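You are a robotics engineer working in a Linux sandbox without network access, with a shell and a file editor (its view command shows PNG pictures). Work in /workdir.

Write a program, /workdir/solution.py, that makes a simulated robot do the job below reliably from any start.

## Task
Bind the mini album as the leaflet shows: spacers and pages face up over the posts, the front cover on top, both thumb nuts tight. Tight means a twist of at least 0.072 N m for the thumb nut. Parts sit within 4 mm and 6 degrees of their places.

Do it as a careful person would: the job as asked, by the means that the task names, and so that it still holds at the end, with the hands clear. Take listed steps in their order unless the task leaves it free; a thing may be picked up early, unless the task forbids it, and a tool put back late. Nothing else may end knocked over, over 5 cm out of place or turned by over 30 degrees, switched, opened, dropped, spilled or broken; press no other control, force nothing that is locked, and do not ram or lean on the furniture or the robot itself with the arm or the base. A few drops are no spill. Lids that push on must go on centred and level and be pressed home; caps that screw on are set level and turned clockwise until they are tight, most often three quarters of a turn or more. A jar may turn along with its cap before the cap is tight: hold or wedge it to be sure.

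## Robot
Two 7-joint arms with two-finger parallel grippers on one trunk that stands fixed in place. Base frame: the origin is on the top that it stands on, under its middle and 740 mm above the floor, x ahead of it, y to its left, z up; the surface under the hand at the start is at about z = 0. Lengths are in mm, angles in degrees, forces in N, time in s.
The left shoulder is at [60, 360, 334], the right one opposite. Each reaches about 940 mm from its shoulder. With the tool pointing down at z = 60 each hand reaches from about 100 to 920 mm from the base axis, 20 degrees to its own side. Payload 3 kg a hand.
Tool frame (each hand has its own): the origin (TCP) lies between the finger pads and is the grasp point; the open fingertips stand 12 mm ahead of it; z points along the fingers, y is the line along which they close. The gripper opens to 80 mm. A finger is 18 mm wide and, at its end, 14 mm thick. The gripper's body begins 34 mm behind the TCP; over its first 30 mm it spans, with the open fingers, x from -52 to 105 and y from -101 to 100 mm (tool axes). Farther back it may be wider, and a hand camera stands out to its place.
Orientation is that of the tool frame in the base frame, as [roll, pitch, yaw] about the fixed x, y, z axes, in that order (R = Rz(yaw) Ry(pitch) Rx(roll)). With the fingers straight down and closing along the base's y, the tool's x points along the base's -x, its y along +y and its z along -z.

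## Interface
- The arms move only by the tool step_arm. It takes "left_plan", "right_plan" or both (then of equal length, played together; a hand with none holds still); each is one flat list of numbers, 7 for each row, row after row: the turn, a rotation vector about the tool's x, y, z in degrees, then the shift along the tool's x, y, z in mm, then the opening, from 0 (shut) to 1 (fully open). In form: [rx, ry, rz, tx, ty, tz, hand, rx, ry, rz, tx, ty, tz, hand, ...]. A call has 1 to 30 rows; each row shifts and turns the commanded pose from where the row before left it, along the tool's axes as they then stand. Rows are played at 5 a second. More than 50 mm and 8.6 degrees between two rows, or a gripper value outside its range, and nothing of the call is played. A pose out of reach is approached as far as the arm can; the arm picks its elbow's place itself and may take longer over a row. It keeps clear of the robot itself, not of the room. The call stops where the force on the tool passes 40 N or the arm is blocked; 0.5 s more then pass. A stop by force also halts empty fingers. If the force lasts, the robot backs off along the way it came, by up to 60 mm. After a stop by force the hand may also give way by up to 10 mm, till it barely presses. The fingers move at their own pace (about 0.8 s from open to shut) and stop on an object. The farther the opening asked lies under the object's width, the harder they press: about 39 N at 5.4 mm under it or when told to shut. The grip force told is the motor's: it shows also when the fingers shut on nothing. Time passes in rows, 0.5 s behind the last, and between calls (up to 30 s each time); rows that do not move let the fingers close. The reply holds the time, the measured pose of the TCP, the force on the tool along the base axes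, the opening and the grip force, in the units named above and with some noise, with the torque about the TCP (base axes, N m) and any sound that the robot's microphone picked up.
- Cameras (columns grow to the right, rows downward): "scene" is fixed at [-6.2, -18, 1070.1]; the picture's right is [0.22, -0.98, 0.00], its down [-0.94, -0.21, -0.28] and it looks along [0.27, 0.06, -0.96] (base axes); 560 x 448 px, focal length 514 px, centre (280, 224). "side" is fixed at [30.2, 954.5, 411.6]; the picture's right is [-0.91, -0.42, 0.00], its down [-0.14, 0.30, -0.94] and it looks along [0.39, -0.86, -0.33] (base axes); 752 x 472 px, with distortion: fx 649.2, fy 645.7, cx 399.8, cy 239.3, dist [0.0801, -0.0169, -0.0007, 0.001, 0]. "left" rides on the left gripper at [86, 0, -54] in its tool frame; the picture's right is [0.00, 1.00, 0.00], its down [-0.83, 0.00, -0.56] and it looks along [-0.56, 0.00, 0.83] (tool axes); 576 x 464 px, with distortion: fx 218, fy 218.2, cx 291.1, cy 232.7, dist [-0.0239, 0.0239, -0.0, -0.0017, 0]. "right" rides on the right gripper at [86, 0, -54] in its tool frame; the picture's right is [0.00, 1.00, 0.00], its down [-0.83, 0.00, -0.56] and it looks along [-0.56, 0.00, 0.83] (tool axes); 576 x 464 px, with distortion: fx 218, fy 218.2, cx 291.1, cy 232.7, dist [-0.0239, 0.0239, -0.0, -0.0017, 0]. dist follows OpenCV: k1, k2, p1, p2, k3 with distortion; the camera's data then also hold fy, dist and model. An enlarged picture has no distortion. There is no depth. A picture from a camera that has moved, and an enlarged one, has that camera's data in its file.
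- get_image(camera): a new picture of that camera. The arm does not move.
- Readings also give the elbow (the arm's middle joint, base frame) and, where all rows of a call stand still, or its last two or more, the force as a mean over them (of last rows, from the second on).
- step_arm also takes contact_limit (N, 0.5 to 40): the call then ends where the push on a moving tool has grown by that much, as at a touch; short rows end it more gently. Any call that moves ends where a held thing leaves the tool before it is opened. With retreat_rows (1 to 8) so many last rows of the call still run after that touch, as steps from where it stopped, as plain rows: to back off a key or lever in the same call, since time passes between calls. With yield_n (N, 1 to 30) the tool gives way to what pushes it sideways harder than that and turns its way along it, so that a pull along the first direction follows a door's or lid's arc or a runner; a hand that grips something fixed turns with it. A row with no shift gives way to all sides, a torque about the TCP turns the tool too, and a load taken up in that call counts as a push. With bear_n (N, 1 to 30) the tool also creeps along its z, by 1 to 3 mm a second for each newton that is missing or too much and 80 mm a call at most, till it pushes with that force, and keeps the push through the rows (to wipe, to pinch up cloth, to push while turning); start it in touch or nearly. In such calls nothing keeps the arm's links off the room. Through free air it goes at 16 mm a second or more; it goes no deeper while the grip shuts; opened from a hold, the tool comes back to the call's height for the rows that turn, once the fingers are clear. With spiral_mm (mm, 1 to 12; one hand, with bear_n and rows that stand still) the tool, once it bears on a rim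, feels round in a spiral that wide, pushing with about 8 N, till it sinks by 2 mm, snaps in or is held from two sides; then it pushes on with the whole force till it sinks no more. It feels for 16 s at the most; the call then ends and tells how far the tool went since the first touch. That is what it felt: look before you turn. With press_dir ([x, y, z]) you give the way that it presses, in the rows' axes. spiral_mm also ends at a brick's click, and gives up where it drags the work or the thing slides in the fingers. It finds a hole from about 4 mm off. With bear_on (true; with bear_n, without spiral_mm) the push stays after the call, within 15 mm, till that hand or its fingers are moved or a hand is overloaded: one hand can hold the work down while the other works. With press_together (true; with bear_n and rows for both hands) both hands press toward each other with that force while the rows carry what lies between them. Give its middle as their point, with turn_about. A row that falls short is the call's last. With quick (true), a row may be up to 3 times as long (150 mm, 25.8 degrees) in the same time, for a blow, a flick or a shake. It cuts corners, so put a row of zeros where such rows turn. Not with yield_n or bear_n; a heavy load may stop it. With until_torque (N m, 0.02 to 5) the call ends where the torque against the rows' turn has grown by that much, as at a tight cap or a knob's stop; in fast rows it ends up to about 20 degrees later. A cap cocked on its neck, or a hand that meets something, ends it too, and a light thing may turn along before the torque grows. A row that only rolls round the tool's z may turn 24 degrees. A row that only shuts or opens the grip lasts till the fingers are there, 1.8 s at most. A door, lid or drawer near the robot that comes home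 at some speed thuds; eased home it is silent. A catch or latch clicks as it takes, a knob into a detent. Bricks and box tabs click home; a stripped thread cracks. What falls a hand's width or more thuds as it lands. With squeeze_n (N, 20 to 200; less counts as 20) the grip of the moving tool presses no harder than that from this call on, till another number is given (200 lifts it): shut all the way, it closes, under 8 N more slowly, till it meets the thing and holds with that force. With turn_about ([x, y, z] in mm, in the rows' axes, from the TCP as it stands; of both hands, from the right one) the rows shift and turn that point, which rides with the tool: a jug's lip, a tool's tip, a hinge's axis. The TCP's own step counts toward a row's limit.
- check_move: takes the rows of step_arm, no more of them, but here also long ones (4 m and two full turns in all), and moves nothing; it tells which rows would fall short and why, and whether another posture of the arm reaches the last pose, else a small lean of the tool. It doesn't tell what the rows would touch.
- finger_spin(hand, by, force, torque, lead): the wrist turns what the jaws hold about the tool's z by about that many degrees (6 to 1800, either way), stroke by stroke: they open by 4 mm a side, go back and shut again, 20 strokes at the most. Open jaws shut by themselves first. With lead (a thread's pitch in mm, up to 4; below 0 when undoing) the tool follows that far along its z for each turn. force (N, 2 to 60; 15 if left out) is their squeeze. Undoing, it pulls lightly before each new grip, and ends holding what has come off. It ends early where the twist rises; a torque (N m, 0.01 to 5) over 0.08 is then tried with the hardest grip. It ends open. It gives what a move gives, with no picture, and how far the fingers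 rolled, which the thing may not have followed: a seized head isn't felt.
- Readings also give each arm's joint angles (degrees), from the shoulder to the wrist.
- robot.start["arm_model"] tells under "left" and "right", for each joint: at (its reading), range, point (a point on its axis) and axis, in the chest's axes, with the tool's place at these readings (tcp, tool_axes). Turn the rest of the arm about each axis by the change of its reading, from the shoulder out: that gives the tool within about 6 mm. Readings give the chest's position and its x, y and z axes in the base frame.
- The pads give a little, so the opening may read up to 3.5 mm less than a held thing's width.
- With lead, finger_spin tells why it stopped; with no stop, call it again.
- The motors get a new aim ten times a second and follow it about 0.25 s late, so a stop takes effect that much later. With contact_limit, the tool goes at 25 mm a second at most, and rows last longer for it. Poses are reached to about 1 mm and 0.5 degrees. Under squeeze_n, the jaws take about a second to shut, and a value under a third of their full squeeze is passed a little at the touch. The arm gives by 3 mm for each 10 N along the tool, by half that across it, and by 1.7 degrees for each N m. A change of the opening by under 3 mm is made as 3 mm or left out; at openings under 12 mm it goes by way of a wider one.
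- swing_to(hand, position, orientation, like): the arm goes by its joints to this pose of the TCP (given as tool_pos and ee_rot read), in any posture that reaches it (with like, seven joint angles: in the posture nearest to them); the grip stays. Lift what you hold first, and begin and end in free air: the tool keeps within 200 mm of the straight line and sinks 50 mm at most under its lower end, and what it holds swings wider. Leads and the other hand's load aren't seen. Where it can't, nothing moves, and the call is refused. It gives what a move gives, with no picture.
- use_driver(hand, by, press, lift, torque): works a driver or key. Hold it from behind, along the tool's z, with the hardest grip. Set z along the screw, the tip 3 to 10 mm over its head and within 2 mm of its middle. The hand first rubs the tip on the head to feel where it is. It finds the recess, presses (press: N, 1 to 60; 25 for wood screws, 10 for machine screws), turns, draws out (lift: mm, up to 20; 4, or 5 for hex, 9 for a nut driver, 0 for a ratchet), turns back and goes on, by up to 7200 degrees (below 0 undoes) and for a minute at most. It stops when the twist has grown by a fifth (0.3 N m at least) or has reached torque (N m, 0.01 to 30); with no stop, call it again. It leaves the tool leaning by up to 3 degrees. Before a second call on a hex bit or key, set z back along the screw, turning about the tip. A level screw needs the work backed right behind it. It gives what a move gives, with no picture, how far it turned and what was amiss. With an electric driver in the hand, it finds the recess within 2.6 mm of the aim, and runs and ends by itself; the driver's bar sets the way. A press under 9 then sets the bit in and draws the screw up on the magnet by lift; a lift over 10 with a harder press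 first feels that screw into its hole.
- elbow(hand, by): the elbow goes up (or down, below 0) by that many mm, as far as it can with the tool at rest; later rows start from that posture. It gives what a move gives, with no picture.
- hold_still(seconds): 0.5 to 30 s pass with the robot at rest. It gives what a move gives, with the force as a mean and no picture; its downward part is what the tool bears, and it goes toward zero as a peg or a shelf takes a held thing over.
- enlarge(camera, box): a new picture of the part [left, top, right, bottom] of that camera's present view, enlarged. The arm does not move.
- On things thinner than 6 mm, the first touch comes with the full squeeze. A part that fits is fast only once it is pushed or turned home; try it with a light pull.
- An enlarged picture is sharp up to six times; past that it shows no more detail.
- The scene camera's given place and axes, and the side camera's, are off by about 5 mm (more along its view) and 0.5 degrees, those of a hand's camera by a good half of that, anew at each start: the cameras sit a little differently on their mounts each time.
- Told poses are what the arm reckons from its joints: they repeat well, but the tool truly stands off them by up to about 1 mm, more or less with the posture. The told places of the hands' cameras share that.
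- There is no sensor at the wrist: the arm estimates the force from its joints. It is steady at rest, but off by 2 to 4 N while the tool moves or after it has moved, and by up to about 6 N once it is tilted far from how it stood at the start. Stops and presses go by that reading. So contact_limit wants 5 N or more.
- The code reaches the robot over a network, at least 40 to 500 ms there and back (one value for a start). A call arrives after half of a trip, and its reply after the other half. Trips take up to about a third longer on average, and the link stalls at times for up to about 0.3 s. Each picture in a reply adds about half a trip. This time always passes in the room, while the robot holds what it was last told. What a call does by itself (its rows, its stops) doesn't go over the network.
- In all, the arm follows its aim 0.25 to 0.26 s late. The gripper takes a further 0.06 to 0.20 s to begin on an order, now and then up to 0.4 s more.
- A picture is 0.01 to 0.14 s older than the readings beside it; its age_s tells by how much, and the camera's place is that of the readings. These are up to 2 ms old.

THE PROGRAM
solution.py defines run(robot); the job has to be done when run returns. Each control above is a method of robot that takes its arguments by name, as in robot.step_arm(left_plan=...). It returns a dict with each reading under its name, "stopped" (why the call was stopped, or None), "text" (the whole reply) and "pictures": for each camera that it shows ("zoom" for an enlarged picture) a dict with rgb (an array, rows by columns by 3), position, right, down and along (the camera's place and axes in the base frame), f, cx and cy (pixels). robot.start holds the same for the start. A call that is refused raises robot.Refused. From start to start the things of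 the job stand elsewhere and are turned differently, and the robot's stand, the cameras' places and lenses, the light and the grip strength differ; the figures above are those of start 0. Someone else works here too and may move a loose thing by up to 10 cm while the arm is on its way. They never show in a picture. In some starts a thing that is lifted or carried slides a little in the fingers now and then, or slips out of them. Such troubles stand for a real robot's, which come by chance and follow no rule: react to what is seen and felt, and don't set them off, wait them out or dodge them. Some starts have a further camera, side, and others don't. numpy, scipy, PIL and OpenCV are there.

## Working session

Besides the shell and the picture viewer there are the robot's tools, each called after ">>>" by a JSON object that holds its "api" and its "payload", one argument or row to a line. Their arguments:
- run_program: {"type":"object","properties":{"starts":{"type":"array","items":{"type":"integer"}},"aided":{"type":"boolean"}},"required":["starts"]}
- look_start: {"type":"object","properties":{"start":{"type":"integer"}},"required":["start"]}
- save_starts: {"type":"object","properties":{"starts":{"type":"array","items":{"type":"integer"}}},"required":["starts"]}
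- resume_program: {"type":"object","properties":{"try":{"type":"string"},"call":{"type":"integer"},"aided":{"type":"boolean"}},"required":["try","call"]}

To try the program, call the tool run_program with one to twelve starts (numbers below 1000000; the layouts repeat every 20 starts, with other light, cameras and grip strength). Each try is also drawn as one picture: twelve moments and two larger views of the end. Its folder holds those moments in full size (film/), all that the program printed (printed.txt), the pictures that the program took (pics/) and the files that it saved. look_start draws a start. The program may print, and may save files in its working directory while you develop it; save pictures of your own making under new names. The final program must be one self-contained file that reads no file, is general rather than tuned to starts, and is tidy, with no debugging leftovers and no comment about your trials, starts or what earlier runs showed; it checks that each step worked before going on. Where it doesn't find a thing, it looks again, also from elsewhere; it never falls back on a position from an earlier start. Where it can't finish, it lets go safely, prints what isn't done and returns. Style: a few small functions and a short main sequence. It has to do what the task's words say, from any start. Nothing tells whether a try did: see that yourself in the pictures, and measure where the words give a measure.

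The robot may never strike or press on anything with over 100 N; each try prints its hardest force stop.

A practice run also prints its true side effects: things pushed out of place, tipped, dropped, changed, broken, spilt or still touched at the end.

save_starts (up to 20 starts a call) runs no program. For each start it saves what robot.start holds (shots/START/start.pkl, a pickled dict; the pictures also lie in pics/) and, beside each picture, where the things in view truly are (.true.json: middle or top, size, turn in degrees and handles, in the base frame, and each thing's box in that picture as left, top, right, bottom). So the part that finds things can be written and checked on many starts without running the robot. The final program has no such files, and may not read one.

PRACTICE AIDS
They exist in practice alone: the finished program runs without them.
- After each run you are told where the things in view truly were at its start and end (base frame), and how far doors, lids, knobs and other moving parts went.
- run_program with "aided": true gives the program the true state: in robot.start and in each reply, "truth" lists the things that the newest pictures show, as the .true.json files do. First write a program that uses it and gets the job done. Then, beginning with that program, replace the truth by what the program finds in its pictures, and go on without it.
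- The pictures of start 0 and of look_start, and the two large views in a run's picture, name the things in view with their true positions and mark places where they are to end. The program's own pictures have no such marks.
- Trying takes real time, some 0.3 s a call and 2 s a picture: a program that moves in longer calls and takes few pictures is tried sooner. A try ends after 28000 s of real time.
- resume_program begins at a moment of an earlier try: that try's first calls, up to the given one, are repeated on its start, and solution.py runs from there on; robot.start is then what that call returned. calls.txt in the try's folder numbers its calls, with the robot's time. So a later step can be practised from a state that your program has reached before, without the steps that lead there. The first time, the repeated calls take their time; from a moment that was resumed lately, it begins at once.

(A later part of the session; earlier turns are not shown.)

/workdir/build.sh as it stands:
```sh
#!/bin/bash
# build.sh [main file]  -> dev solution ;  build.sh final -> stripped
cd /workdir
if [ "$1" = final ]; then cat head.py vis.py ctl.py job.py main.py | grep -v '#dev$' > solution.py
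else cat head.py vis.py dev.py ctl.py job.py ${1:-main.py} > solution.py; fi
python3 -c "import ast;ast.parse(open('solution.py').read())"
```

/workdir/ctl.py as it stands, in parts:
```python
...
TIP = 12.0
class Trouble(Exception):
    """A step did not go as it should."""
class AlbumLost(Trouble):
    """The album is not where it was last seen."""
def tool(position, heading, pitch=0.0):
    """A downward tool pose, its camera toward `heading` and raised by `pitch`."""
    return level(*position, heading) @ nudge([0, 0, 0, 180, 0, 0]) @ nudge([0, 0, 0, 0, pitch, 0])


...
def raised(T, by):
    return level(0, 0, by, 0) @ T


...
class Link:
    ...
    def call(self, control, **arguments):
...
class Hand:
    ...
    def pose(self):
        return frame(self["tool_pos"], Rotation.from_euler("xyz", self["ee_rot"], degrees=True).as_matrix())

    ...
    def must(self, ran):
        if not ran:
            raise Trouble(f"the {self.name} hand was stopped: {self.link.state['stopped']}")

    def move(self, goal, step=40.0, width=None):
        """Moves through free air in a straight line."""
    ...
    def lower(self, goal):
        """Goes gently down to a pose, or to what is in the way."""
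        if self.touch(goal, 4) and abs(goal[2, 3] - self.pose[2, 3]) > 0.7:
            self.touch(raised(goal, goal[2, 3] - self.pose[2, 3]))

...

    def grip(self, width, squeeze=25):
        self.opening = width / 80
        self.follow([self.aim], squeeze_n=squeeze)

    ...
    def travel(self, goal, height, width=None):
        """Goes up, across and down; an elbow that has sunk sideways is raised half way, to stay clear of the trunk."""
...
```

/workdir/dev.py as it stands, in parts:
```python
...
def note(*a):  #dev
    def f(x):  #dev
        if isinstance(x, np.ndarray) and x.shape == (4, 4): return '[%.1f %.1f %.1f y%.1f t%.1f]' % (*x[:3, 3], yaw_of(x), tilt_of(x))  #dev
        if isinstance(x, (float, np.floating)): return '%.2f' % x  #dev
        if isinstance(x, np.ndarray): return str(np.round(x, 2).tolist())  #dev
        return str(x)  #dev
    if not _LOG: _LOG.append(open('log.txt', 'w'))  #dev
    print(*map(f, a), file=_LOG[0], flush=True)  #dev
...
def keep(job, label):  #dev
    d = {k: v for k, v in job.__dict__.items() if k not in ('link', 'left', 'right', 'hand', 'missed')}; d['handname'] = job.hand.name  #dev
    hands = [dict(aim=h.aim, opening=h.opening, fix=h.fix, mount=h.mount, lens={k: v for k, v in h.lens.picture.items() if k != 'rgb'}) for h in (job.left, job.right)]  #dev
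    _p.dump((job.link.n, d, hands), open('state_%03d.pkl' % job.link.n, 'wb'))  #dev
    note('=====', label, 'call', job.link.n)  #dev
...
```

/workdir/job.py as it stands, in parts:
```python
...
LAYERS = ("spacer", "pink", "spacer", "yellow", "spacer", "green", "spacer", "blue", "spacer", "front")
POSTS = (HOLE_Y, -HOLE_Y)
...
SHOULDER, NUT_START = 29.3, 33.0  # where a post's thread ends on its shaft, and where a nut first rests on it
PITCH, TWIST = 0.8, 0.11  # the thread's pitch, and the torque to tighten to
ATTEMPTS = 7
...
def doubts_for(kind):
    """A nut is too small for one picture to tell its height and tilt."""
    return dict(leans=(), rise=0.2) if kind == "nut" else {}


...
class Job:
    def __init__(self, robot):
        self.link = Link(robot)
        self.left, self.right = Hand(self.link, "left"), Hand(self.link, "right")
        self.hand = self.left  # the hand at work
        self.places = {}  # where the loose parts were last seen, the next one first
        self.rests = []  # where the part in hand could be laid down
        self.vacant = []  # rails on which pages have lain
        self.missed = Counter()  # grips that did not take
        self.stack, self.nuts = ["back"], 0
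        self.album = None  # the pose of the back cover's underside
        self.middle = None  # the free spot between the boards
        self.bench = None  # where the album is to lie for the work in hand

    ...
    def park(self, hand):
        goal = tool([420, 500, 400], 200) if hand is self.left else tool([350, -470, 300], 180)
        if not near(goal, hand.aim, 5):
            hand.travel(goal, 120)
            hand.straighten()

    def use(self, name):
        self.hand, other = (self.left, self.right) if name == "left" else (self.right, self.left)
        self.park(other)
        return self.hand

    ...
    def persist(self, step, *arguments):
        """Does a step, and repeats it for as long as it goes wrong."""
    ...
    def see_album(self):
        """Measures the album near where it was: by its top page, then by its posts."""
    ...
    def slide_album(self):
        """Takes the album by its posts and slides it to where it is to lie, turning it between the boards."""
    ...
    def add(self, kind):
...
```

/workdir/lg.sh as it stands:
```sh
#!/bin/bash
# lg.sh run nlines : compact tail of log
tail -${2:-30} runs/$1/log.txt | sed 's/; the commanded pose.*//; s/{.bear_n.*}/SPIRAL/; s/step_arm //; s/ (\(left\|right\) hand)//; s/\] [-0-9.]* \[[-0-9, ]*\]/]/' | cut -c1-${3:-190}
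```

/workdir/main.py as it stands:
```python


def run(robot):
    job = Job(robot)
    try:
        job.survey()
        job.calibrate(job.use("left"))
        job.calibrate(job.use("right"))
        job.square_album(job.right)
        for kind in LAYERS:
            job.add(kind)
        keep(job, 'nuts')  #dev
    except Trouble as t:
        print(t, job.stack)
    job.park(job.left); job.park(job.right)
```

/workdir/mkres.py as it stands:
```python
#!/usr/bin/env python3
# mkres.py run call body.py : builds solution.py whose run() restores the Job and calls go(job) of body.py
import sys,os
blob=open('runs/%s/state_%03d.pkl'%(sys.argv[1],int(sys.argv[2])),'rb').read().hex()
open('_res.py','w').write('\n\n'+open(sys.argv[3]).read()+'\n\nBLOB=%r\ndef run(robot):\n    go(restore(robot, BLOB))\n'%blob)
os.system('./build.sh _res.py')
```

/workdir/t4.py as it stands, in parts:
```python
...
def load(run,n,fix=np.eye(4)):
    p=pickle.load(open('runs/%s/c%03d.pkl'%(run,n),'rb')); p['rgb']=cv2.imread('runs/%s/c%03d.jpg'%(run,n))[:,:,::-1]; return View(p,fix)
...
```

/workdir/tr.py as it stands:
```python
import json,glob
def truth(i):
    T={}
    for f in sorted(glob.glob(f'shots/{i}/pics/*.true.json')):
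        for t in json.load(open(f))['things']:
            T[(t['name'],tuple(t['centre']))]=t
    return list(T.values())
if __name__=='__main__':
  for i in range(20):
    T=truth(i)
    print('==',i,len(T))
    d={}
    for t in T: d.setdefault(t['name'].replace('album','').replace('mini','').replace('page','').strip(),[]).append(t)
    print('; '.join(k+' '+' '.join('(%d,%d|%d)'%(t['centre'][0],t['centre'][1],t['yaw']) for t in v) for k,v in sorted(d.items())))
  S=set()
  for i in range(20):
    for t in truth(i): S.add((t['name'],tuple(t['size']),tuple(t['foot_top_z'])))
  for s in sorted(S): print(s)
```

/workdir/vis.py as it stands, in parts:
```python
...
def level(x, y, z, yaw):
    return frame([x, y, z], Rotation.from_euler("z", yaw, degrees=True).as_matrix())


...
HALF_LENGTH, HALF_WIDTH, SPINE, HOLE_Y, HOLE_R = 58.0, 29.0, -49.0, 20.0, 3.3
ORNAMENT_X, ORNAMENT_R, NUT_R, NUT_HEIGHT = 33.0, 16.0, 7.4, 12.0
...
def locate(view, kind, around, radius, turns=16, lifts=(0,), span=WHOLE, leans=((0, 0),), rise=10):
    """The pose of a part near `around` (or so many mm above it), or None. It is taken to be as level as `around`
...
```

```bash
cd /workdir; ./lg.sh 028_start5 56 300 | grep -v check_move
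```

```text
#305 R  [300.1, -266.0, 90.5] [-0.7, 1.7, -0.9] 32.50 0.10 0.26 [-12, 3, 28, 158, 9, 53, 8]
#306 R  [299.5, -266.3, 67.4] [-1.6, 2.6, -0.5] 32.50 0.10 0.34 [-12, 8, 27, 158, 7, 49, 10]
#307 enlarge R 
   locate nut 0 score 0.95 agree 0.93 [294.8 -272.1 18.0 y-0.0 t0.0]
#308 R {'contact_limit': 7} [295.0, -272.4, 22.6] [-1.6, 1.4, -0.7] 32.50 0.00 0.29 [-14, 18, 26, 157, -1, 40, 14]
#309 R {'squeeze_n': 25} [295.0, -272.4, 22.5] [-1.5, 1.4, -0.7] 14.30 23.40 0.28 [-14, 18, 26, 157, -1, 40, 14]
#310 R  [295.2, -271.8, 62.2] [0.1, 1.8, -1.4] 14.30 23.90 0.28 [-16, 9, 30, 159, 5, 48, 10]
#311 R  [295.3, -271.8, 65.2] [0.2, 2.8, -1.0] 14.30 23.80 0.19 [-16, 8, 30, 159, 6, 48, 10]
#312 R  [305.8, -115.6, 70.8] [-0.7, 1.7, -0.9] 14.30 24.20 0.14 [-3, 18, 38, 146, 11, 49, 26]
#313 elbow R {'by': 200} [305.9, -115.7, 70.7] [-0.7, 1.8, -1.3] 14.30 24.30 0.24 [15, 15, 20, 146, 19, 51, 20] right hand out of reach, approached as far as the arm can: row 1
#314 R  [313.5, 1.2, 74.3] [-0.8, 1.9, -1.7] 14.30 24.10 0.22 [23, 25, 24, 131, 18, 53, 32]
#315 enlarge R 
   locate front 0 score 0.88 agree 0.69 [333.8 -17.4 28.6 y3.0 t0.0]
  posts 0.98 [0.1 0.2 0.0 y0.1 t0.0] album [333.9 -17.1 -0.4 y3.1 t0.0]
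#316 R  [283.7, -0.0, 66.7] [-0.6, 1.3, -0.6] 14.30 24.10 0.19 [24, 24, 25, 135, 20, 50, 32]
#317 enlarge R 
   locate nut 0 score 0.95 agree 0.69 [283.5 -1.1 62.2 y3.1 t0.0]
  in hand change [-0.0 -1.4 0.0 y-0.0 t0.0]
#318 R  [283.7, 1.5, 54.1] [0.2, 2.8, 0.6] 14.30 24.60 0.33 [24, 26, 25, 134, 20, 49, 32]
  approach miss [0.38, -0.23, 0.43]
#319 R  [283.8, 1.4, 54.6] [-1.0, 1.9, -0.8] 14.30 24.30 0.27 [24, 26, 25, 134, 20, 49, 32]
  approach miss [0.28, -0.13, -0.07]
#320 R {'contact_limit': 7} [284.6, 1.0, 49.6] [-0.9, 2.1, 0.4] 14.30 23.50 0.27 [24, 27, 24, 134, 19, 48, 32] stopped in row 5: the force on the tool changed by as much as was asked
  underside 33.57 32.00 False
#321 R {'squeeze_n': 25} [284.6, 1.0, 49.5] [-1.1, 2.2, -0.3] 27.30 0.10 0.27 [24, 27, 24, 134, 19, 48, 32]
#322 R  [284.9, 0.8, 104.7] [-0.6, 2.1, -0.8] 27.30 0.10 0.25 [23, 18, 26, 135, 21, 55, 32]
#323 enlarge R 
   locate nut None score 1 agree 0.82 [283.5 -0.1 48.1 y3.1 t1.7]
  seated [-0.4 -0.3 3.6 y0.0 t1.7]
===== tighten call 323
#324 R  [283.7, 0.4, 85.0] [1.0, 1.6, -1.0] 30.40 0.10 0.15 [40, 11, 17, 151, -9, 19, 65]
#325 enlarge R 
   locate front 0 score 0.81 agree 0.75 [334.4 -17.6 28.7 y3.2 t0.0]
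  posts 1.00 [0.3 -0.3 0.0 y0.0 t0.0] album [334.7 -17.8 -0.3 y3.2 t0.0]
nut by album [284.7 -0.6 44.7 y3.2 t0.0]
#326 enlarge R 
   locate nut 0 score 0.91 agree 0.77 [283.1 -0.4 47.8 y3.2 t0.0]
#327 R  [284.6, -0.4, 47.7] [-0.7, -0.8, -0.4] 30.40 0.00 0.01 [43, 18, 12, 150, -16, 13, 69]
  approach miss [0.08, -0.23, -0.2]
===== spin call 327
#328 finger_spin R {'by': 1800, 'force': 15, 'torque': 0.11, 'lead': 0.8} [284.9, -1.3, 45.3] [-0.6, -0.4, -1.2] 24.50 0.10 -0.01 [96, 22, -30, 148, 41, 17, 119] fingers rolled: 990.0 strokes: 7
#329 get_image R  taken
#330 get_image R  taken
   TRUE [('b nut', (285.0, -3.0, 37.0), -177.0), ('b nut', (371.0, -285.0, 12.0), -79.0), ('board', (292.0, -192.0, 7.0), -89.0), ('board', (309.0, 406.0, 7.0), -94.0), ('cover', (335.0, -21.0, 27.0), 2.0)]
#331 finger_spin R {'by': 1800, 'force': 15, 'torque': 0.11, 'lead': 0.8} [284.3, -1.5, 43.7] [-1.1, -1.1, -0.4] 24.20 0.10 0.10 [96, 22, -30, 148, 42, 17, 118] fingers rolled: 900.0 strokes: 6
#332 get_image R  taken
#333 get_image R  taken
   TRUE [('b nut', (284.0, 1.0, 35.0), 7.0), ('b nut', (371.0, -285.0, 12.0), -79.0), ('board', (292.0, -192.0, 7.0), -89.0), ('board', (309.0, 406.0, 7.0), -94.0), ('cover', (333.0, -19.0, 27.0), 0.0)]
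#334 finger_spin R {'by': 1800, 'force': 15, 'torque': 0.11, 'lead': 0.8} [283.7, -0.3, 42.1] [-1.5, 1.1, -1.3] 24.20 0.00 0.07 [64, 18, -4, 150, 8, 12, 26] fingers rolled: 261.0 strokes: 4 stopped: the twist at the wrist rose to the torque asked for
#335 get_image R  taken
#336 get_image R  taken
   TRUE [('b nut', (283.0, 0.0, 34.0), 74.0), ('b nut', (371.0, -285.0, 12.0), -78.0), ('board', (292.0, -192.0, 7.0), -89.0), ('board', (309.0, 406.0, 7.0), -94.0), ('cover', (333.0, -18.0, 27.0), 3.0)]
#337 finger_spin R {'by': 1800, 'force': 15, 'torque': 0.11, 'lead': 0.8} [282.9, 0.9, 42.1] [-0.4, 0.0, -1.0] 24.20 0.10 0.17 [71, 19, -9, 150, 16, 12, 53] fingers rolled: 24.0 strokes: 2 stopped: the twist at the wrist rose to the torque asked for
#338 get_image R  taken
#339 get_image R  taken
   TRUE [('b nut', (284.0, 1.0, 34.0), 70.0), ('b nut', (371.0, -285.0, 12.0), -79.0), ('board', (292.0, -193.0, 7.0), -89.0), ('board', (309.0, 406.0, 7.0), -94.0), ('cover', (333.0, -19.0, 27.0), 1.0)]
```

View /workdir/runs/028_start5/film.png

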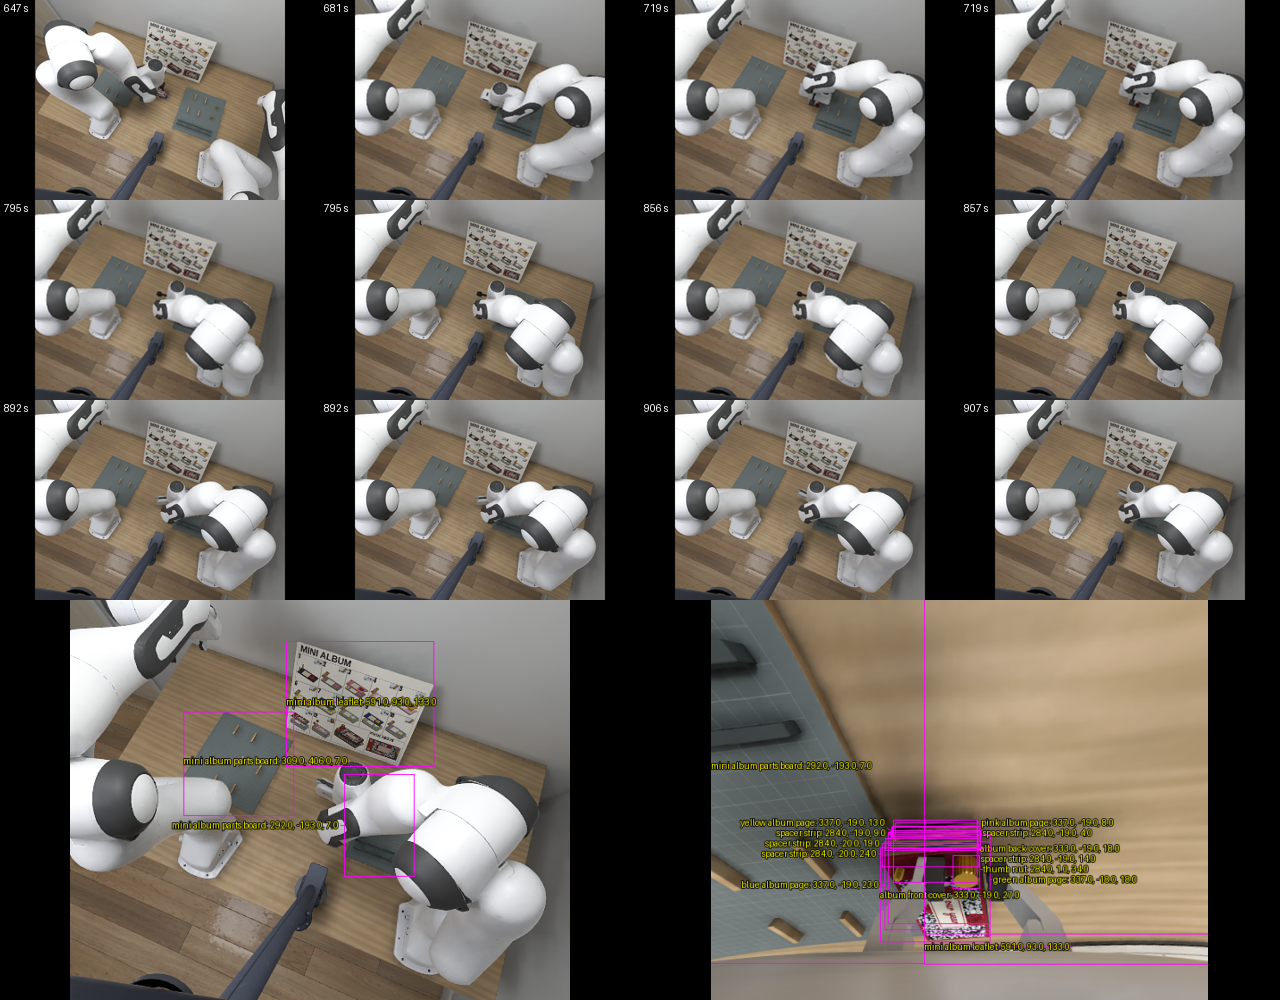

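```bash
cd /workdir; cat > b9.py <<'EOF'
def truth(job):
    t = job.link.call("get_image", camera="right")
    return sorted({(t['name'][-5:], tuple(t['centre']), t['yaw']) for t in t['truth'] if ('nut' in t['name'] or 'front' in t['name'] or 'board' in t['name']) and t['centre'][1]<100 and t['centre'][1]>-250})
def go(job):
    print(truth(job))
    for tq in (0.03,0.05,0.07,0.09,0.11,0.13,0.16,0.2,0.25,0.32):
        r = job.link.call("finger_spin", hand="right", by=400, force=15, torque=tq, lead=0.8)
        print(tq, r['stopped'], r['fingers rolled'], r['strokes'], r['right_tool_pos'][2], [l for l in r['text'].split('\n') if 'sound' in l or 'crack' in l], truth(job))
EOF
python3 mkres.py 028_start5 327 b9.py
```

```text
(no output)
```

>>> {"api": "resume_program", "payload": {
  "try": "028_start5",
  "call": 333,
  "aided": true
}}

```text
start 5: the program ran to its end; ended at 1014 s after 21 calls; force stops 0; side effects: none; picture: runs/029_start5/film.png
truly, at the start (base frame, mm): album back cover middle [332.0, 113.0, 18.0], turned 77.0 degrees; spacer strip middle [189.0, -83.0, 16.0], turned -89.0 degrees; pink album page middle [306.0, 357.0, 17.0], turned -94.0 degrees; spacer strip middle [191.0, -133.0, 16.0], turned -89.0 degrees; yellow album page middle [291.0, -145.0, 17.0], turned -89.0 degrees; spacer strip middle [192.0, -183.0, 16.0], turned -89.0 degrees; green album page middle [410.0, 425.0, 17.0], turned -94.0 degrees; spacer strip middle [193.0, -233.0, 16.0], turned -89.0 degrees; blue album page middle [209.0, 408.0, 17.0], turned -94.0 degrees; spacer strip middle [194.0, -283.0, 16.0], turned -89.0 degrees; album front cover middle [391.0, -158.0, 16.0], turned -89.0 degrees; thumb nut middle [294.0, -271.0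, 12.0], turned 91.0 degrees; thumb nut middle [371.0, -284.0, 12.0], turned -79.0 degrees; mini album leaflet middle [591.0, 93.0, 133.0], turned -89.0 degrees
truly, at the end (base frame, mm): album back cover middle [342.0, -13.0, 18.0], turned -8.0 degrees; spacer strip middle [294.0, -5.0, 4.0], turned -8.0 degrees; pink album page middle [347.0, -13.0, 8.0], turned -8.0 degrees; spacer strip middle [294.0, -6.0, 9.0], turned -8.0 degrees; yellow album page middle [346.0, -13.0, 13.0], turned -9.0 degrees; spacer strip middle [294.0, -6.0, 14.0], turned -8.0 degrees; green album page middle [346.0, -13.0, 18.0], turned -8.0 degrees; spacer strip middle [293.0, -6.0, 19.0], turned -8.0 degrees; blue album page middle [346.0, -13.0, 23.0], turned -8.0 degrees; spacer strip middle [293.0, -6.0, 24.0], turned -8.0 degrees; album front cover middle [342.0, -13.0, 27.0], turned -8.0 degrees; thumb nut middle [297.0, 14.0, 34.0], turned 62.0 degrees; thumb nut middle [371.0, -287.0, 12.0], turned -79.0 degrees; mini album parts board middle [293.0, -193.0, 7.0], turned -89.0 degrees; mini album leaflet middle [591.0, 93.0, 133.0], turned -89.0 degrees; mini album parts board middle [309.0, 406.0, 7.0], turned -94.0 degrees
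[('b nut', (284.0, 1.0, 35.0), 7.0), ('board', (292.0, -192.0, 7.0), -89.0), ('cover', (333.0, -19.0, 27.0), 0.0)]
0.03 the twist at the wrist rose to the torque asked for 222.0 8 43.5 [] [('b nut', (285.0, -2.0, 35.0), 146.0), ('board', (292.0, -192.0, 7.0), -89.0), ('cover', (335.0, -19.0, 27.0), 3.0)]
0.05 the twist at the wrist rose to the torque asked for 28.0 2 43.5 [] [('b nut', (285.0, 3.0, 35.0), 109.0), ('board', (292.0, -192.0, 7.0), -89.0), ('cover', (334.0, -15.0, 27.0), 3.0)]
0.07 the twist at the wrist rose to the torque asked for 18.0 2 43.4 [] [('b nut', (287.0, 2.0, 35.0), 90.0), ('board', (292.0, -192.0, 7.0), -89.0), ('cover', (337.0, -15.0, 27.0), 4.0)]
0.09 the twist at the wrist rose to the torque asked for 2.0 2 43.3 [] [('b nut', (286.0, -2.0, 34.0), 79.0), ('board', (292.0, -192.0, 7.0), -89.0), ('cover', (336.0, -20.0, 27.0), 3.0)]
0.11 the twist at the wrist rose to the torque asked for 30.0 2 43.2 [] [('b nut', (285.0, -1.0, 34.0), 73.0), ('board', (292.0, -192.0, 7.0), -89.0), ('cover', (334.0, -21.0, 27.0), 1.0)]
0.13 the twist at the wrist rose to the torque asked for 29.0 2 42.9 [] [('b nut', (287.0, 3.0, 34.0), 70.0), ('board', (292.0, -192.0, 7.0), -89.0), ('cover', (335.0, -18.0, 27.0), 0.0)]
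0.16 the grip shut on nothing 47.0 1 41.3 [] [('b nut', (297.0, 14.0, 34.0), 62.0), ('board', (293.0, -193.0, 7.0), -89.0), ('cover', (342.0, -13.0, 27.0), -8.0)]
0.2 the jaws are shut, and hold nothing 0.0 0 41.3 [] [('b nut', (297.0, 14.0, 34.0), 62.0), ('board', (293.0, -193.0, 7.0), -89.0), ('cover', (342.0, -13.0, 27.0), -8.0)]
0.25 the jaws are shut, and hold nothing 0.0 0 41.3 [] [('b nut', (297.0, 14.0, 34.0), 62.0), ('board', (293.0, -193.0, 7.0), -89.0), ('cover', (342.0, -13.0, 27.0), -8.0)]
0.32 the jaws are shut, and hold nothing 0.0 0 41.3 [] [('b nut', (297.0, 14.0, 34.0), 62.0), ('board', (293.0, -193.0, 7.0), -89.0), ('cover', (342.0, -13.0, 27.0), -8.0)]
```

```bash
cd /workdir; grep -n "stopped\|hardest" runs/024_start5/log.txt | head -5 | cut -c1-330; grep -n "" runs/024_start5/log.txt | sed -n 1,22p | cut -c1-150; python3 - <<'EOF'
import pickle,json
s=pickle.load(open('shots/5/start.pkl','rb')); print(s['arm_model']['right'])
from tr import truth
print([t for t in truth(5) if 'nut' in t['name']][0])
EOF
cat runs/028_start5/calls.txt | tail -5 | cut -c1-300
```

```text
9:#314 step_arm R {'bear_n': 15} [350.6, 162.1, 41.9] [-1.5, 1.2, -0.8] 13.90 23.80 0.17 [111, 54, -52, 111, 60, 47, 115] right hand out of reach, approached as far as the arm can: row 5 (row 5: the arm would meet the robot's body; short by 0.0 mm and 5.0 degrees) the right upper arm leant on something, up to 191 N hardest press
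10:#315 step_arm R {'squeeze_n': 25} [350.7, 161.9, 41.9] [-1.7, 0.6, -1.9] 24.20 0.10 0.20 [111, 54, -52, 111, 60, 47, 114] hardest press of base, trunk or arm so far: 189 N stops so far: 1
13:#317 step_arm R  [348.6, 162.2, 46.6] [-0.4, 0.7, -1.6] 24.20 0.00 0.06 [102, 46, -41, 113, 46, 40, 31] hardest press of base, trunk or arm so far: 189 N stops so far: 1
14:#318 step_arm R  [349.1, 162.1, 46.3] [-0.1, 2.4, -0.6] 24.20 0.10 0.05 [94, 41, -32, 114, 37, 35, -24] hardest press of base, trunk or arm so far: 189 N stops so far: 1
15:#319 step_arm R  [349.1, 162.2, 46.3] [-0.8, 0.8, -1.1] 24.20 0.00 0.11 [74, 36, -12, 116, 14, 30, -118] hardest press of base, trunk or arm so far: 189 N stops so far: 1
1:#307 get_image R  taken
2:   TRUE [('cover', [329.0, 113.0, 27.0], -90.0), ('b nut', [349.0, 162.0, 39.0], 91.0)]
3:#308 step_arm R {'squeeze_n': 25} [348.4, 161.9, 47.7] [1.0, -0.4, -2.0] 24.20 0.10 0.19 [110, 52, -51, 112, 58, 47, 26]
4:#309 step_arm R  [348.5, 161.7, 48.1] [0.3, -1.6, -3.5] 24.20 0.10 0.08 [104, 46, -43, 112, 48, 41, -30]
5:#310 step_arm R  [348.7, 161.5, 46.9] [-0.5, -0.2, 0.6] 24.20 0.00 0.05 [87, 38, -25, 115, 29, 33, -128]
6:#311 step_arm R {'squeeze_n': 200} [348.6, 162.0, 46.9] [0.1, 0.9, 0.4] 13.90 23.70 0.04 [87, 38, -25, 115, 29, 33, -128]
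7:#312 step_arm R {'bear_n': 15} [350.0, 163.4, 44.8] [-1.1, -1.8, 15.2] 14.30 24.00 0.09 [98, 44, -37, 113, 42, 38, -46]
8:#313 step_arm R {'bear_n': 15} [350.8, 163.3, 41.7] [-0.7, -2.2, 14.4] 14.30 24.00 0.15 [106, 50, -46, 112, 54, 43, 38]
9:#314 step_arm R {'bear_n': 15} [350.6, 162.1, 41.9] [-1.5, 1.2, -0.8] 13.90 23.80 0.17 [111, 54, -52, 111, 60, 47, 115] right hand out of reach, app
10:#315 step_arm R {'squeeze_n': 25} [350.7, 161.9, 41.9] [-1.7, 0.6, -1.9] 24.20 0.10 0.20 [111, 54, -52, 111, 60, 47, 114] hardest press of base, tr
11:#316 get_image R  taken
12:   TRUE [('cover', [332.0, 114.0, 27.0], -89.0), ('b nut', [351.0, 163.0, 39.0], -165.0)]
13:#317 step_arm R  [348.6, 162.2, 46.6] [-0.4, 0.7, -1.6] 24.20 0.00 0.06 [102, 46, -41, 113, 46, 40, 31] hardest press of base, trunk or arm so far:
14:#318 step_arm R  [349.1, 162.1, 46.3] [-0.1, 2.4, -0.6] 24.20 0.10 0.05 [94, 41, -32, 114, 37, 35, -24] hardest press of base, trunk or arm so far:
15:#319 step_arm R  [349.1, 162.2, 46.3] [-0.8, 0.8, -1.1] 24.20 0.00 0.11 [74, 36, -12, 116, 14, 30, -118] hardest press of base, trunk or arm so far
16:#320 step_arm R {'squeeze_n': 200} [348.9, 162.3, 46.3] [-0.5, 1.1, -0.7] 14.30 24.00 0.11 [74, 36, -12, 116, 14, 30, -118] hardest press of base, 
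17:#321 step_arm R {'bear_n': 15} [350.9, 164.2, 44.3] [1.7, 1.2, 14.9] 14.30 24.50 0.05 [87, 39, -26, 114, 30, 33, -39] hardest press of base, trunk 
18:#322 step_arm R {'bear_n': 15} [351.5, 162.4, 44.1] [3.9, -4.2, 14.2] 14.30 24.40 0.15 [99, 44, -38, 113, 44, 38, 42] hardest press of base, trunk 
19:#323 step_arm R {'bear_n': 15} [350.0, 162.2, 43.7] [-0.5, -2.5, 15.7] 14.30 24.20 0.10 [112, 54, -53, 111, 61, 48, 119] right hand out of reach, a
20:#324 step_arm R {'squeeze_n': 25} [349.6, 162.3, 43.9] [-0.2, 0.4, -1.3] 24.20 0.10 0.02 [112, 54, -53, 111, 61, 48, 119] hardest press of base, tr
21:#325 get_image R  taken
22:   TRUE [('cover', [331.0, 115.0, 27.0], -89.0), ('b nut', [350.0, 164.0, 38.0], -73.0)]
{'at': [6.68, 7.73, 5.6, 113.34, -0.86, 59.0, 12.69], 'range': [[-164.0, 164.0], [-99.0, 99.0], [-164.0, 164.0], [6.0, 174.0], [-164.0, 164.0], [-33.0, 179.0], [-209.0, 119.0]], 'point': [[60.0, -360.0, 0.0], [60.0, -360.0, 0.0], [102.2, -355.1, 313.2], [182.1, -337.6, 302.1], [544.9, -257.2, 174.9], [544.9, -257.2, 174.9], [630.7, -237.9, 67.9]], 'axis': [[0.0, 0.0, 1.0], [-0.1163, 0.9932, 0.0], [0.1336, 0.0156, 0.9909], [-0.2118, 0.9772, 0.0131], [0.836, 0.1882, -0.5154], [-0.2194, 0.9756, 0.0003], [-0.0006, 0.0002, -1.0]], 'slides': [False, False, False, False, False, False, False], 'tcp': [630.6, -237.9, -32.1], 'tool_axes': [[-1.0, 0.0003, 0.0006], [0.0003, 1.0, 0.0002], [-0.0006, 0.0002, -1.0]]}
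{'name': 'thumb nut', 'centre': [294.0, -271.0, 12.0], 'size': [15.0, 15.0, 12.0], 'yaw': 91.0, 'tilt': 0, 'foot_top_z': [6.0, 18.0], 'box': [446, 190, 452, 197]}
335 891.6 s get_image
336 892.2 s get_image
337 905.4 s finger_spin
338 905.7 s get_image
339 906.2 s get_image
```

```bash
cd /workdir; python3 - <<'EOF'
s=open('ctl.py').read()
s=s.replace('''    def grip(self, width, squeeze=25):''','''    def spin(self, torque, lead):
        """Screws down what is between the fingers for a while; tells how far they rolled, and whether it got tight."""
        reply = self.link.call("finger_spin", hand=self.name, by=1800, force=15, torque=torque, lead=lead)
        self.aim, self.opening = self.pose, min(1.0, self["width"] / 80)
        tight = "twist" in (reply["stopped"] or "")
        self.must(tight or not reply["stopped"])
        return reply["fingers rolled"], tight

    def grip(self, width, squeeze=25):''')
open('ctl.py','w').write(s)
s=open('job.py').read()
s=s.rstrip('\n')+'''

    def nut_top(self, view, post):
        """The height of a nut's top: where the line of sight to it passes its post."""
        seat = self.album @ level(SPINE, post, self.height + NUT_HEIGHT + 2, 0)
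        nut = locate(view, "nut", seat, 10, **doubts_for("nut"))
        if nut is None:
            raise AlbumLost("the nut is not seen on its post")
        eye, sight = view.pose[:3, 3], nut[:3, 3] - view.pose[:3, 3]
        return eye[2] + sight[2] * ((seat[:3, 3] - eye)[:2] @ sight[:2]) / (sight[:2] @ sight[:2]) - self.album[2, 3]

    def tighten(self, post):
        """Screws a nut down till it is seen to sit on the cover and a further try hardly turns it."""
        def hold():
            return self.album @ tool([SPINE, post, self.height + TIP + 4], 195 if post in self.snug else 330)

        for _ in range(8):
            self.slide_album()
            hand = self.use("right")
            hand.travel(raised(hold(), 40), 85, width=30)
            gap = self.nut_top(self.see_album(), post) - NUT_HEIGHT - self.height
            note('  gap', gap)  #dev
            hand.lower(hold())
            rolled, tight = hand.spin(TWIST, PITCH)
            hand.move(raised(hand.aim, 40), 20)
            if tight and post in self.snug and rolled < 60 and gap < 2:
                return
            self.snug = self.snug | {post} if tight else self.snug - {post}
        raise Trouble("the nut does not get tight")
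'''
s=s.replace('''        self.album = None  # the pose''','''        self.snug = set()  # posts whose nuts have come to a stop
        self.album = None  # the pose''')
s=s.replace("PITCH, TWIST = 0.8, 0.11","PITCH, TWIST = 0.8, 0.105")
open('job.py','w').write(s)
open('main.py','w').write('''

def run(robot):
    job = Job(robot)
    try:
        job.persist(job.survey)
        for name in ("left", "right"):
            job.persist(job.calibrate, name)
        for kind in LAYERS:
            job.add(kind)
        job.persist(job.find_wedge)
        for post in POSTS:
            job.add("nut")
            keep(job, 'tighten')  #dev
            job.persist(job.tighten, post)
        job.persist(job.tighten, POSTS[0])
        print("The album is bound.")
    except Trouble as trouble:
        missing = LAYERS[len(job.stack) - 1:] + ("nut",) * (len(POSTS) - job.nuts)
        print(f"Not done: {trouble}. Not on the posts: {', '.join(missing) or 'nothing'}. The nuts are not both tight.")
    for step in (job.let_go, lambda: job.park(job.hand)):
        try:
            step()
        except Trouble as trouble:
            print(f"While clearing the hands: {trouble}.")
''')
EOF
./build.sh
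```

```text
(no output)
```

>>> {"api": "run_program", "payload": {
  "starts": [5,8,9,15]
}}

```text
start 5: the program ran to its end; ended at 927 s after 427 calls; force stops 6, the hardest at 49 N; side effects: none; picture: runs/030_start5/film.png
truly, at the start (base frame, mm): album back cover middle [332.0, 113.0, 18.0], turned 77.0 degrees; spacer strip middle [189.0, -83.0, 16.0], turned -89.0 degrees; pink album page middle [306.0, 357.0, 17.0], turned -94.0 degrees; spacer strip middle [191.0, -133.0, 16.0], turned -89.0 degrees; yellow album page middle [291.0, -145.0, 17.0], turned -89.0 degrees; spacer strip middle [192.0, -183.0, 16.0], turned -89.0 degrees; green album page middle [410.0, 425.0, 17.0], turned -94.0 degrees; spacer strip middle [193.0, -233.0, 16.0], turned -89.0 degrees; blue album page middle [209.0, 408.0, 17.0], turned -94.0 degrees; spacer strip middle [194.0, -283.0, 16.0], turned -89.0 degrees; album front cover middle [391.0, -158.0, 16.0], turned -89.0 degrees; thumb nut middle [294.0, -271.0, 12.0], turned 91.0 degrees; thumb nut middle [371.0, -284.0, 12.0], turned -79.0 degrees; mini album leaflet middle [591.0, 93.0, 133.0], turned -89.0 degrees
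truly, at the end (base frame, mm): album back cover middle [331.0, -17.0, 18.0], turned 3.0 degrees; spacer strip middle [282.0, -19.0, 4.0], turned 3.0 degrees; pink album page middle [335.0, -17.0, 8.0], turned 2.0 degrees; spacer strip middle [282.0, -20.0, 9.0], turned 2.0 degrees; yellow album page middle [335.0, -17.0, 13.0], turned 2.0 degrees; spacer strip middle [282.0, -19.0, 14.0], turned 2.0 degrees; green album page middle [335.0, -16.0, 18.0], turned 2.0 degrees; spacer strip middle [282.0, -18.0, 19.0], turned 2.0 degrees; blue album page middle [335.0, -17.0, 23.0], turned 3.0 degrees; spacer strip middle [282.0, -19.0, 24.0], turned 3.0 degrees; album front cover middle [331.0, -17.0, 27.0], turned 3.0 degrees; thumb nut middle [300.0, -269.0, 12.0], turned 90.0 degrees; thumb nut middle [371.0, -284.0, 12.0], turned -79.0 degrees; mini album parts board middle [292.0, -191.0, 7.0], turned -89.0 degrees; mini album parts board middle [309.0, 406.0, 7.0], turned -94.0 degrees
Trying again: the album is not where it was.
Trying again: the right hand was stopped: stopped in row 3 (right hand): the force on the tool passed its limit at 44 N (the readings are from after the stop); the commanded pose is now the measured one.
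Trying again: the right hand was stopped: stopped in row 3 (right hand): the force on the tool passed its limit at 43 N (the readings are from after the stop); the commanded pose is now the measured one.
Trying again: the right hand was stopped: stopped in row 3 (right hand): the force on the tool passed its limit at 45 N (the readings are from after the stop); the commanded pose is now the measured one.
Trying again: the right hand was stopped: stopped in row 3 (right hand): the force on the tool passed its limit at 49 N (the readings are from after the stop); the commanded pose is now the measured one.
Trying again: the right hand was stopped: stopped in row 3 (right hand): the force on the tool passed its limit at 44 N (the readings are from after the stop); the commanded pose is now the measured one.
Not done: the right hand was stopped: stopped in row 3 (right hand): the force on the tool passed its limit at 48 N (the readings are from after the stop); the commanded pose is now the measured one. Not on the posts: nut, nut. The nuts are not both tight.

start 8: the program ran to its end; ended at 921 s after 478 calls; force stops 0; side effects: none; picture: runs/030_start8/film.png
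truly, at the start (base frame, mm): album back cover middle [297.0, 144.0, 18.0], turned -123.0 degrees; spacer strip middle [194.0, -80.0, 16.0], turned -92.0 degrees; pink album page middle [309.0, 339.0, 17.0], turned -91.0 degrees; spacer strip middle [192.0, -130.0, 16.0], turned -92.0 degrees; yellow album page middle [292.0, -147.0, 17.0], turned -92.0 degrees; spacer strip middle [191.0, -180.0, 16.0], turned -92.0 degrees; green album page middle [410.0, 412.0, 17.0], turned -91.0 degrees; spacer strip middle [189.0, -230.0, 16.0], turned -92.0 degrees; blue album page middle [209.0, 386.0, 17.0], turned -91.0 degrees; spacer strip middle [188.0, -280.0, 16.0], turned -92.0 degrees; album front cover middle [391.0, -166.0, 16.0], turned -92.0 degrees; thumb nut middle [288.0, -273.0, 12.0], turned 88.0 degrees; thumb nut middle [348.0, -275.0, 12.0], turned 88.0 degrees; mini album leaflet middle [583.0, 115.0, 133.0], turned -91.0 degrees; mini album parts board middle [309.0, 388.0, 7.0], turned -91.0 degrees
truly, at the end (base frame, mm): album back cover middle [329.0, -283.0, 24.0], turned 13.0 degrees; spacer strip middle [281.0, -295.0, 10.0], turned 12.0 degrees; pink album page middle [333.0, -282.0, 14.0], turned 14.0 degrees; spacer strip middle [281.0, -294.0, 15.0], turned 14.0 degrees; yellow album page middle [333.0, -282.0, 19.0], turned 14.0 degrees; spacer strip middle [282.0, -295.0, 20.0], turned 14.0 degrees; green album page middle [334.0, -283.0, 24.0], turned 13.0 degrees; spacer strip middle [282.0, -295.0, 25.0], turned 13.0 degrees; blue album page middle [333.0, -282.0, 29.0], turned 13.0 degrees; spacer strip middle [282.0, -295.0, 30.0], turned 13.0 degrees; album front cover middle [330.0, -284.0, 33.0], turned 13.0 degrees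; thumb nut middle [277.0, -275.0, 45.0], turned 89.0 degrees; thumb nut middle [353.0, -315.0, 12.0], turned 89.0 degrees; mini album parts board middle [290.0, -193.0, 7.0], turned -92.0 degrees; mini album parts board middle [309.0, 388.0, 7.0], turned -91.0 degrees
Trying again: the pink part is not seated.
Trying again: the left hand was stopped: stopped in row 4 (left hand): the held thing left the tool; the commanded pose is now the measured one.
Trying again: the fingers missed the pink part.
Trying again: the nut part is not seated.
Trying again: the album is not where it was.
Trying again: the right hand cannot reach [ 282. -296.   92.].
Trying again: the right hand cannot reach [ 282. -296.   92.].
Trying again: the right hand cannot reach [ 282. -296.   92.].
Trying again: the right hand cannot reach [ 282. -296.   92.].
Not done: the right hand cannot reach [ 282. -296.   92.]. Not on the posts: nut, nut. The nuts are not both tight.
While clearing the hands: the right hand cannot reach [ 288. -293.  120.].

start 9: the program ran to its end; ended at 1051 s after 465 calls; force stops 0; side effects: none; picture: runs/030_start9/film.png
truly, at the start (base frame, mm): album back cover middle [388.0, 68.0, 18.0], turned 44.0 degrees; spacer strip middle [230.0, -82.0, 16.0], turned -93.0 degrees; pink album page middle [311.0, 297.0, 17.0], turned -91.0 degrees; spacer strip middle [227.0, -132.0, 16.0], turned -93.0 degrees; yellow album page middle [326.0, -152.0, 17.0], turned -93.0 degrees; spacer strip middle [224.0, -182.0, 16.0], turned -93.0 degrees; green album page middle [412.0, 371.0, 17.0], turned -91.0 degrees; spacer strip middle [221.0, -232.0, 16.0], turned -93.0 degrees; blue album page middle [212.0, 344.0, 17.0], turned -91.0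 degrees; spacer strip middle [218.0, -282.0, 16.0], turned -93.0 degrees; album front cover middle [425.0, -173.0, 16.0], turned -93.0 degrees; thumb nut middle [319.0, -277.0, 12.0], turned 87.0 degrees; thumb nut middle [379.0, -281.0, 12.0], turned 87.0 degrees; mini album leaflet middle [643.0, 27.0, 133.0], turned -88.0 degrees; mini album parts board middle [323.0, -198.0, 7.0], turned -93.0 degrees
truly, at the end (base frame, mm): album back cover middle [424.0, -258.0, 24.0], turned -2.0 degrees; spacer strip middle [375.0, -256.0, 10.0], turned -2.0 degrees; pink album page middle [428.0, -259.0, 14.0], turned -3.0 degrees; spacer strip middle [375.0, -256.0, 15.0], turned -3.0 degrees; yellow album page middle [428.0, -258.0, 19.0], turned -2.0 degrees; spacer strip middle [375.0, -256.0, 20.0], turned -2.0 degrees; green album page middle [427.0, -258.0, 24.0], turned -2.0 degrees; spacer strip middle [375.0, -256.0, 25.0], turned -2.0 degrees; blue album page middle [428.0, -258.0, 29.0], turned -2.0 degrees; spacer strip middle [375.0, -256.0, 30.0], turned -2.0 degrees; album front cover middle [423.0, -258.0, 33.0], turned -2.0 degrees; thumb nut middle [376.0, -236.0, 40.0], turned 68.0 degrees; thumb nut middle [374.0, -276.0, 45.0], turned 87.0 degrees; mini album parts board middle [323.0, -198.0, 7.0], turned -93.0 degrees; mini album parts board middle [312.0, 346.0, 7.0], turned -91.0 degrees
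Trying again: the nut part is not seated.
Trying again: the right hand was stopped: stopped in row 4 (right hand): the held thing left the tool; the commanded pose is now the measured one.
Trying again: the album is not where it was.
Trying again: the posts are not between the fingers.
Trying again: the posts are not between the fingers.
Trying again: the album is not where it was.
Not done: the posts are not between the fingers. Not on the posts: nut. The nuts are not both tight.

start 15: the program ran to its end; ended at 997 s after 433 calls; force stops 0; side effects: none; picture: runs/030_start15/film.png
truly, at the start (base frame, mm): album back cover middle [389.0, 122.0, 18.0], turned -159.0 degrees; spacer strip middle [236.0, -51.0, 16.0], turned -97.0 degrees; pink album page middle [310.0, 323.0, 17.0], turned -91.0 degrees; spacer strip middle [229.0, -101.0, 16.0], turned -97.0 degrees; yellow album page middle [327.0, -127.0, 17.0], turned -97.0 degrees; spacer strip middle [223.0, -150.0, 16.0], turned -97.0 degrees; green album page middle [411.0, 396.0, 17.0], turned -91.0 degrees; spacer strip middle [216.0, -200.0, 16.0], turned -97.0 degrees; blue album page middle [211.0, 370.0, 17.0], turned -91.0 degrees; spacer strip middle [210.0, -249.0, 16.0], turned -97.0 degrees; album front cover middle [424.0, -156.0, 16.0], turned -97.0 degrees; thumb nut middle [310.0, -252.0, 12.0], turned 83.0 degrees; thumb nut middle [377.0, -247.0, 12.0], turned -148.0 degrees; mini album leaflet middle [626.0, 127.0, 133.0], turned -87.0 degrees; mini album parts board middle [321.0, -173.0, 7.0], turned -97.0 degrees; mini album parts board middle [311.0, 372.0, 7.0], turned -91.0 degrees
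truly, at the end (base frame, mm): album back cover middle [424.0, -268.0, 24.0], turned 1.0 degrees; spacer strip middle [375.0, -269.0, 10.0], turned 2.0 degrees; pink album page middle [428.0, -266.0, 14.0], turned 2.0 degrees; spacer strip middle [375.0, -268.0, 15.0], turned 2.0 degrees; yellow album page middle [428.0, -267.0, 19.0], turned 2.0 degrees; spacer strip middle [375.0, -268.0, 20.0], turned 2.0 degrees; green album page middle [428.0, -269.0, 24.0], turned 1.0 degrees; spacer strip middle [375.0, -269.0, 25.0], turned 1.0 degrees; blue album page middle [428.0, -267.0, 29.0], turned 2.0 degrees; spacer strip middle [375.0, -269.0, 30.0], turned 2.0 degrees; album front cover middle [424.0, -267.0, 33.0], turned 2.0 degrees; thumb nut middle [310.0, -252.0, 12.0], turned 83.0 degrees; thumb nut middle [374.0, -249.0, 45.0], turned -140.0 degrees; mini album parts board middle [321.0, -173.0, 7.0], turned -97.0 degrees; mini album parts board middle [311.0, 372.0, 7.0], turned -91.0 degrees
Trying again: the nut part is not seated.
Trying again: the album is not where it was.
Trying again: the posts are not between the fingers.
Trying again: the posts are not between the fingers.
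Trying again: the posts are not between the fingers.
Trying again: the posts are not between the fingers.
Not done: the album is not where it was. Not on the posts: nut, nut. The nuts are not both tight.
```

```bash
cd /workdir; cat > ev.sh <<'EOF'
#!/bin/bash
# ev.sh run pattern nth before after width : log lines round the nth match
n=$(grep -n -- "$2" runs/$1/log.txt | sed -n "${3:-1}p" | cut -d: -f1)
sed -n "$((n-${4:-10}>0?n-${4:-10}:1)),$((n+${5:-5}))p" runs/$1/log.txt | grep -v "enlarge\|every row" | sed 's/; the commanded pose.*//; s/{.bear_n.*}/SPIRAL/; s/step_arm //; s/ (\(left\|right\) hand)//; s/\] [-0-9.]* \[[-0-9, ]*\]/]/; s/0 [-0-9.]* \[[-0-9, ]*\]//; s/{.contact_limit.: 7}/T/; s/{.squeeze_n.: 25}/G/; s/the force on the tool changed.*/touch/' | cut -c1-${6:-170}
EOF
chmod +x ev.sh; for s in 5 8 9 15; do echo "--- $s"; ./ev.sh 030_start$s '!!!!! the \(nut\|album\)' 1 8 12; done
```

```text
--- 5
#337 R G [294.1, -273.4, 21.9] [-1.2, 1.1, 0.6] 14.30 24.5
#338 R  [294.3, -273.2, 61.3] [0.2, 1.9, -0.6] 14.30 24.3
#339 R  [294.2, -273.2, 64.2] [0.3, 2.1, -1.1] 14.30 24.1
#340 R  [305.0, -117.7, 70.0] [-0.1, 1.3, -0.7] 14.30 23.8
#341 elbow R {'by': 200} [305.0, -117.6, 70.1] [0.7, 1.4, -0.9] 14.30 23.8 right hand out of reach, approached as far as the arm can: row 1
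#342 R  [312.6, -0.5, 74.6] [-0.7, 2.0, -0.8] 14.30 24.2
   locate front 0 score 0.86 agree 0.44 [333.9 -18.3 21.1 y1.5 t0.0]
!!!!! the album is not where it was
#345 R  [298.8, -268.6, 64.2] [-0.6, 1.7, -1.1] 14.30 24.3
#346 R  [298.7, -268.7, 46.3] [-0.4, 1.3, 0.4] 14.30 23.7
#347 R T [299.6, -268.6, 21.7] [-1.4, 2.0, -1.2] 14.30 23.7 stopped in row 8: touch
#348 R G [299.7, -268.6, 21.6] [-1.4, 2.0, -1.0] 27.30 0.1
#349 R  [299.5, -268.6, 66.5] [0.1, 0.6, -1.6] 27.30 0.0
#350 R  [298.8, -268.6, 89.9] [-1.1, 2.0, -1.5] 27.30 0.0
#351 R  [299.2, -268.4, 100.2] [-1.9, 2.0, -1.1] 27.30 0.1
#352 R  [382.2, -269.1, 142.1] [-2.0, 1.9, -0.3] 80.00 0.1
  candidate 0.23 [393.6 -173.6 17.0 y92.0 t0.0]
  candidate 0.23 [199.6 -219.6 17.0 y92.0 t0.0]
--- 8
  approach miss [-0.97, 0.37, 0.14]
#424 R T [288.0, 0.7, 48.9] [-1.4, -0.1, 2.4] 14.30 26.1
  underside 32.36 32.00 True
#425 R G [287.9, 0.7, 48.9] [-1.0, -0.2, 1.8] 27.40 0.0
#426 R  [287.8, 0.4, 103.6] [-0.2, -0.9, 1.3] 27.40 0.1
   locate nut 4.00 score 0.93 agree 0.76 [293.2 -0.5 36.2 y-2.0 t0.0]
  seated [4.9 -0.8 -9.5 y0.0 t0.0]
!!!!! the nut part is not seated
#428 R  [287.8, 0.4, 103.6] [-0.4, -0.9, 1.5] 27.40 0.0
#429 R  [380.3, -0.1, 136.9] [-0.9, -0.7, 1.5] 80.10 0.1
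  candidate 0.85 [277.7 -0.2 18.0 y0.0 t0.0]
#431 R  [334.5, 0.1, 100.9] [0.7, 0.3, 2.1] 80.10 0.1
#432 R  [334.4, 0.5, 84.5] [0.1, 0.1, 2.2] 80.10 0.2
   locate nut 24 score 0.47 agree 0.69 [283.4 0.2 21.0 y-0.1 t7.4]
  seated [-4.9 -0.5 -24.7 y1.8 t7.4]
  grip Grip(hand='right', x=0, y=0, heading=180, pitch=35, width=15)
#435 R  [334.3, 0.3, 90.9] [-1.1, -0.9, 1.0] 80.10 0.0
--- 9
  approach miss [0.15, -0.29, -0.59]
#375 R T [285.6, -40.9, 48.4] [0.9, 0.1, 3.0] 14.20 26.2 stopped in row 5: touch
  underside 32.79 32.00 False
#376 R G [285.6, -40.9, 48.3] [0.8, 0.2, 2.6] 27.40 0.1
#377 R  [285.6, -41.5, 103.1] [0.9, 1.0, 0.1] 27.40 0.1
   locate nut 4.00 score 0.95 agree 0.68 [291.5 -41.5 40.8 y-2.6 t0.0]
  seated [3.8 0.6 -4.3 y0.0 t0.0]
!!!!! the nut part is not seated
#379 R  [285.6, -41.5, 103.1] [0.7, 1.0, 0.1] 27.40 0.1
#380 R  [377.9, -41.1, 135.7] [0.9, 0.4, 0.5] 79.80 0.2
  candidate 0.92 [277.6 -41.9 18.0 y0.0 t0.0]
#382 R  [331.7, -42.0, 100.4] [1.7, -0.1, -0.1] 79.80 0.0
#383 R  [332.1, -42.2, 83.0] [0.4, -0.6, 1.3] 79.80 0.0
   locate nut None score 1 agree 1.00 [285.5 -41.5 33.7 y-0.0 t0.0]
  seated [-2.2 0.3 -11.5 y2.6 t0.0]
  grip Grip(hand='right', x=0, y=0, heading=180, pitch=35, width=15)
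#386 R  [331.9, -42.0, 89.5] [0.9, 0.5, -0.4] 79.80 0.0
--- 15
  approach miss [0.12, 0.14, -0.12]
#341 R T [297.9, 26.1, 49.6] [-1.5, -0.6, 5.3] 14.20 22.2
  underside 33.32 32.00 True
#342 R G [297.9, 26.1, 49.6] [-0.9, -0.1, 1.0] 27.20 0.0
#343 R  [298.6, 25.8, 103.5] [-1.4, 0.4, -1.1] 27.20 0.0
   locate nut 4.00 score 0.92 agree 0.78 [297.6 26.4 40.1 y-7.2 t4.5]
  seated [0.8 -0.3 -4.8 y-0.1 t4.5]
!!!!! the nut part is not seated
#345 R  [298.6, 25.8, 103.5] [-1.5, 0.4, -1.3] 27.20 0.0
#346 R  [383.0, 26.0, 143.3] [-1.7, -0.1, 0.2] 80.00 0.1
  candidate 0.75 [287.9 25.8 18.0 y0.0 t0.0]
#348 R  [340.7, 25.0, 101.2] [0.4, -0.9, 0.0] 80.00 0.0
#349 R  [341.0, 24.7, 87.0] [-0.5, 0.0, 0.3] 80.00 0.0
   locate nut None score 1 agree 1.00 [295.2 27.0 32.7 y-0.0 t0.0]
  seated [-1.7 0.0 -12.2 y7.2 t0.0]
  grip Grip(hand='right', x=0, y=0, heading=180, pitch=35, width=15)
#352 R  [340.9, 24.8, 91.5] [-0.3, -0.1, -1.7] 80.00 0.2
```

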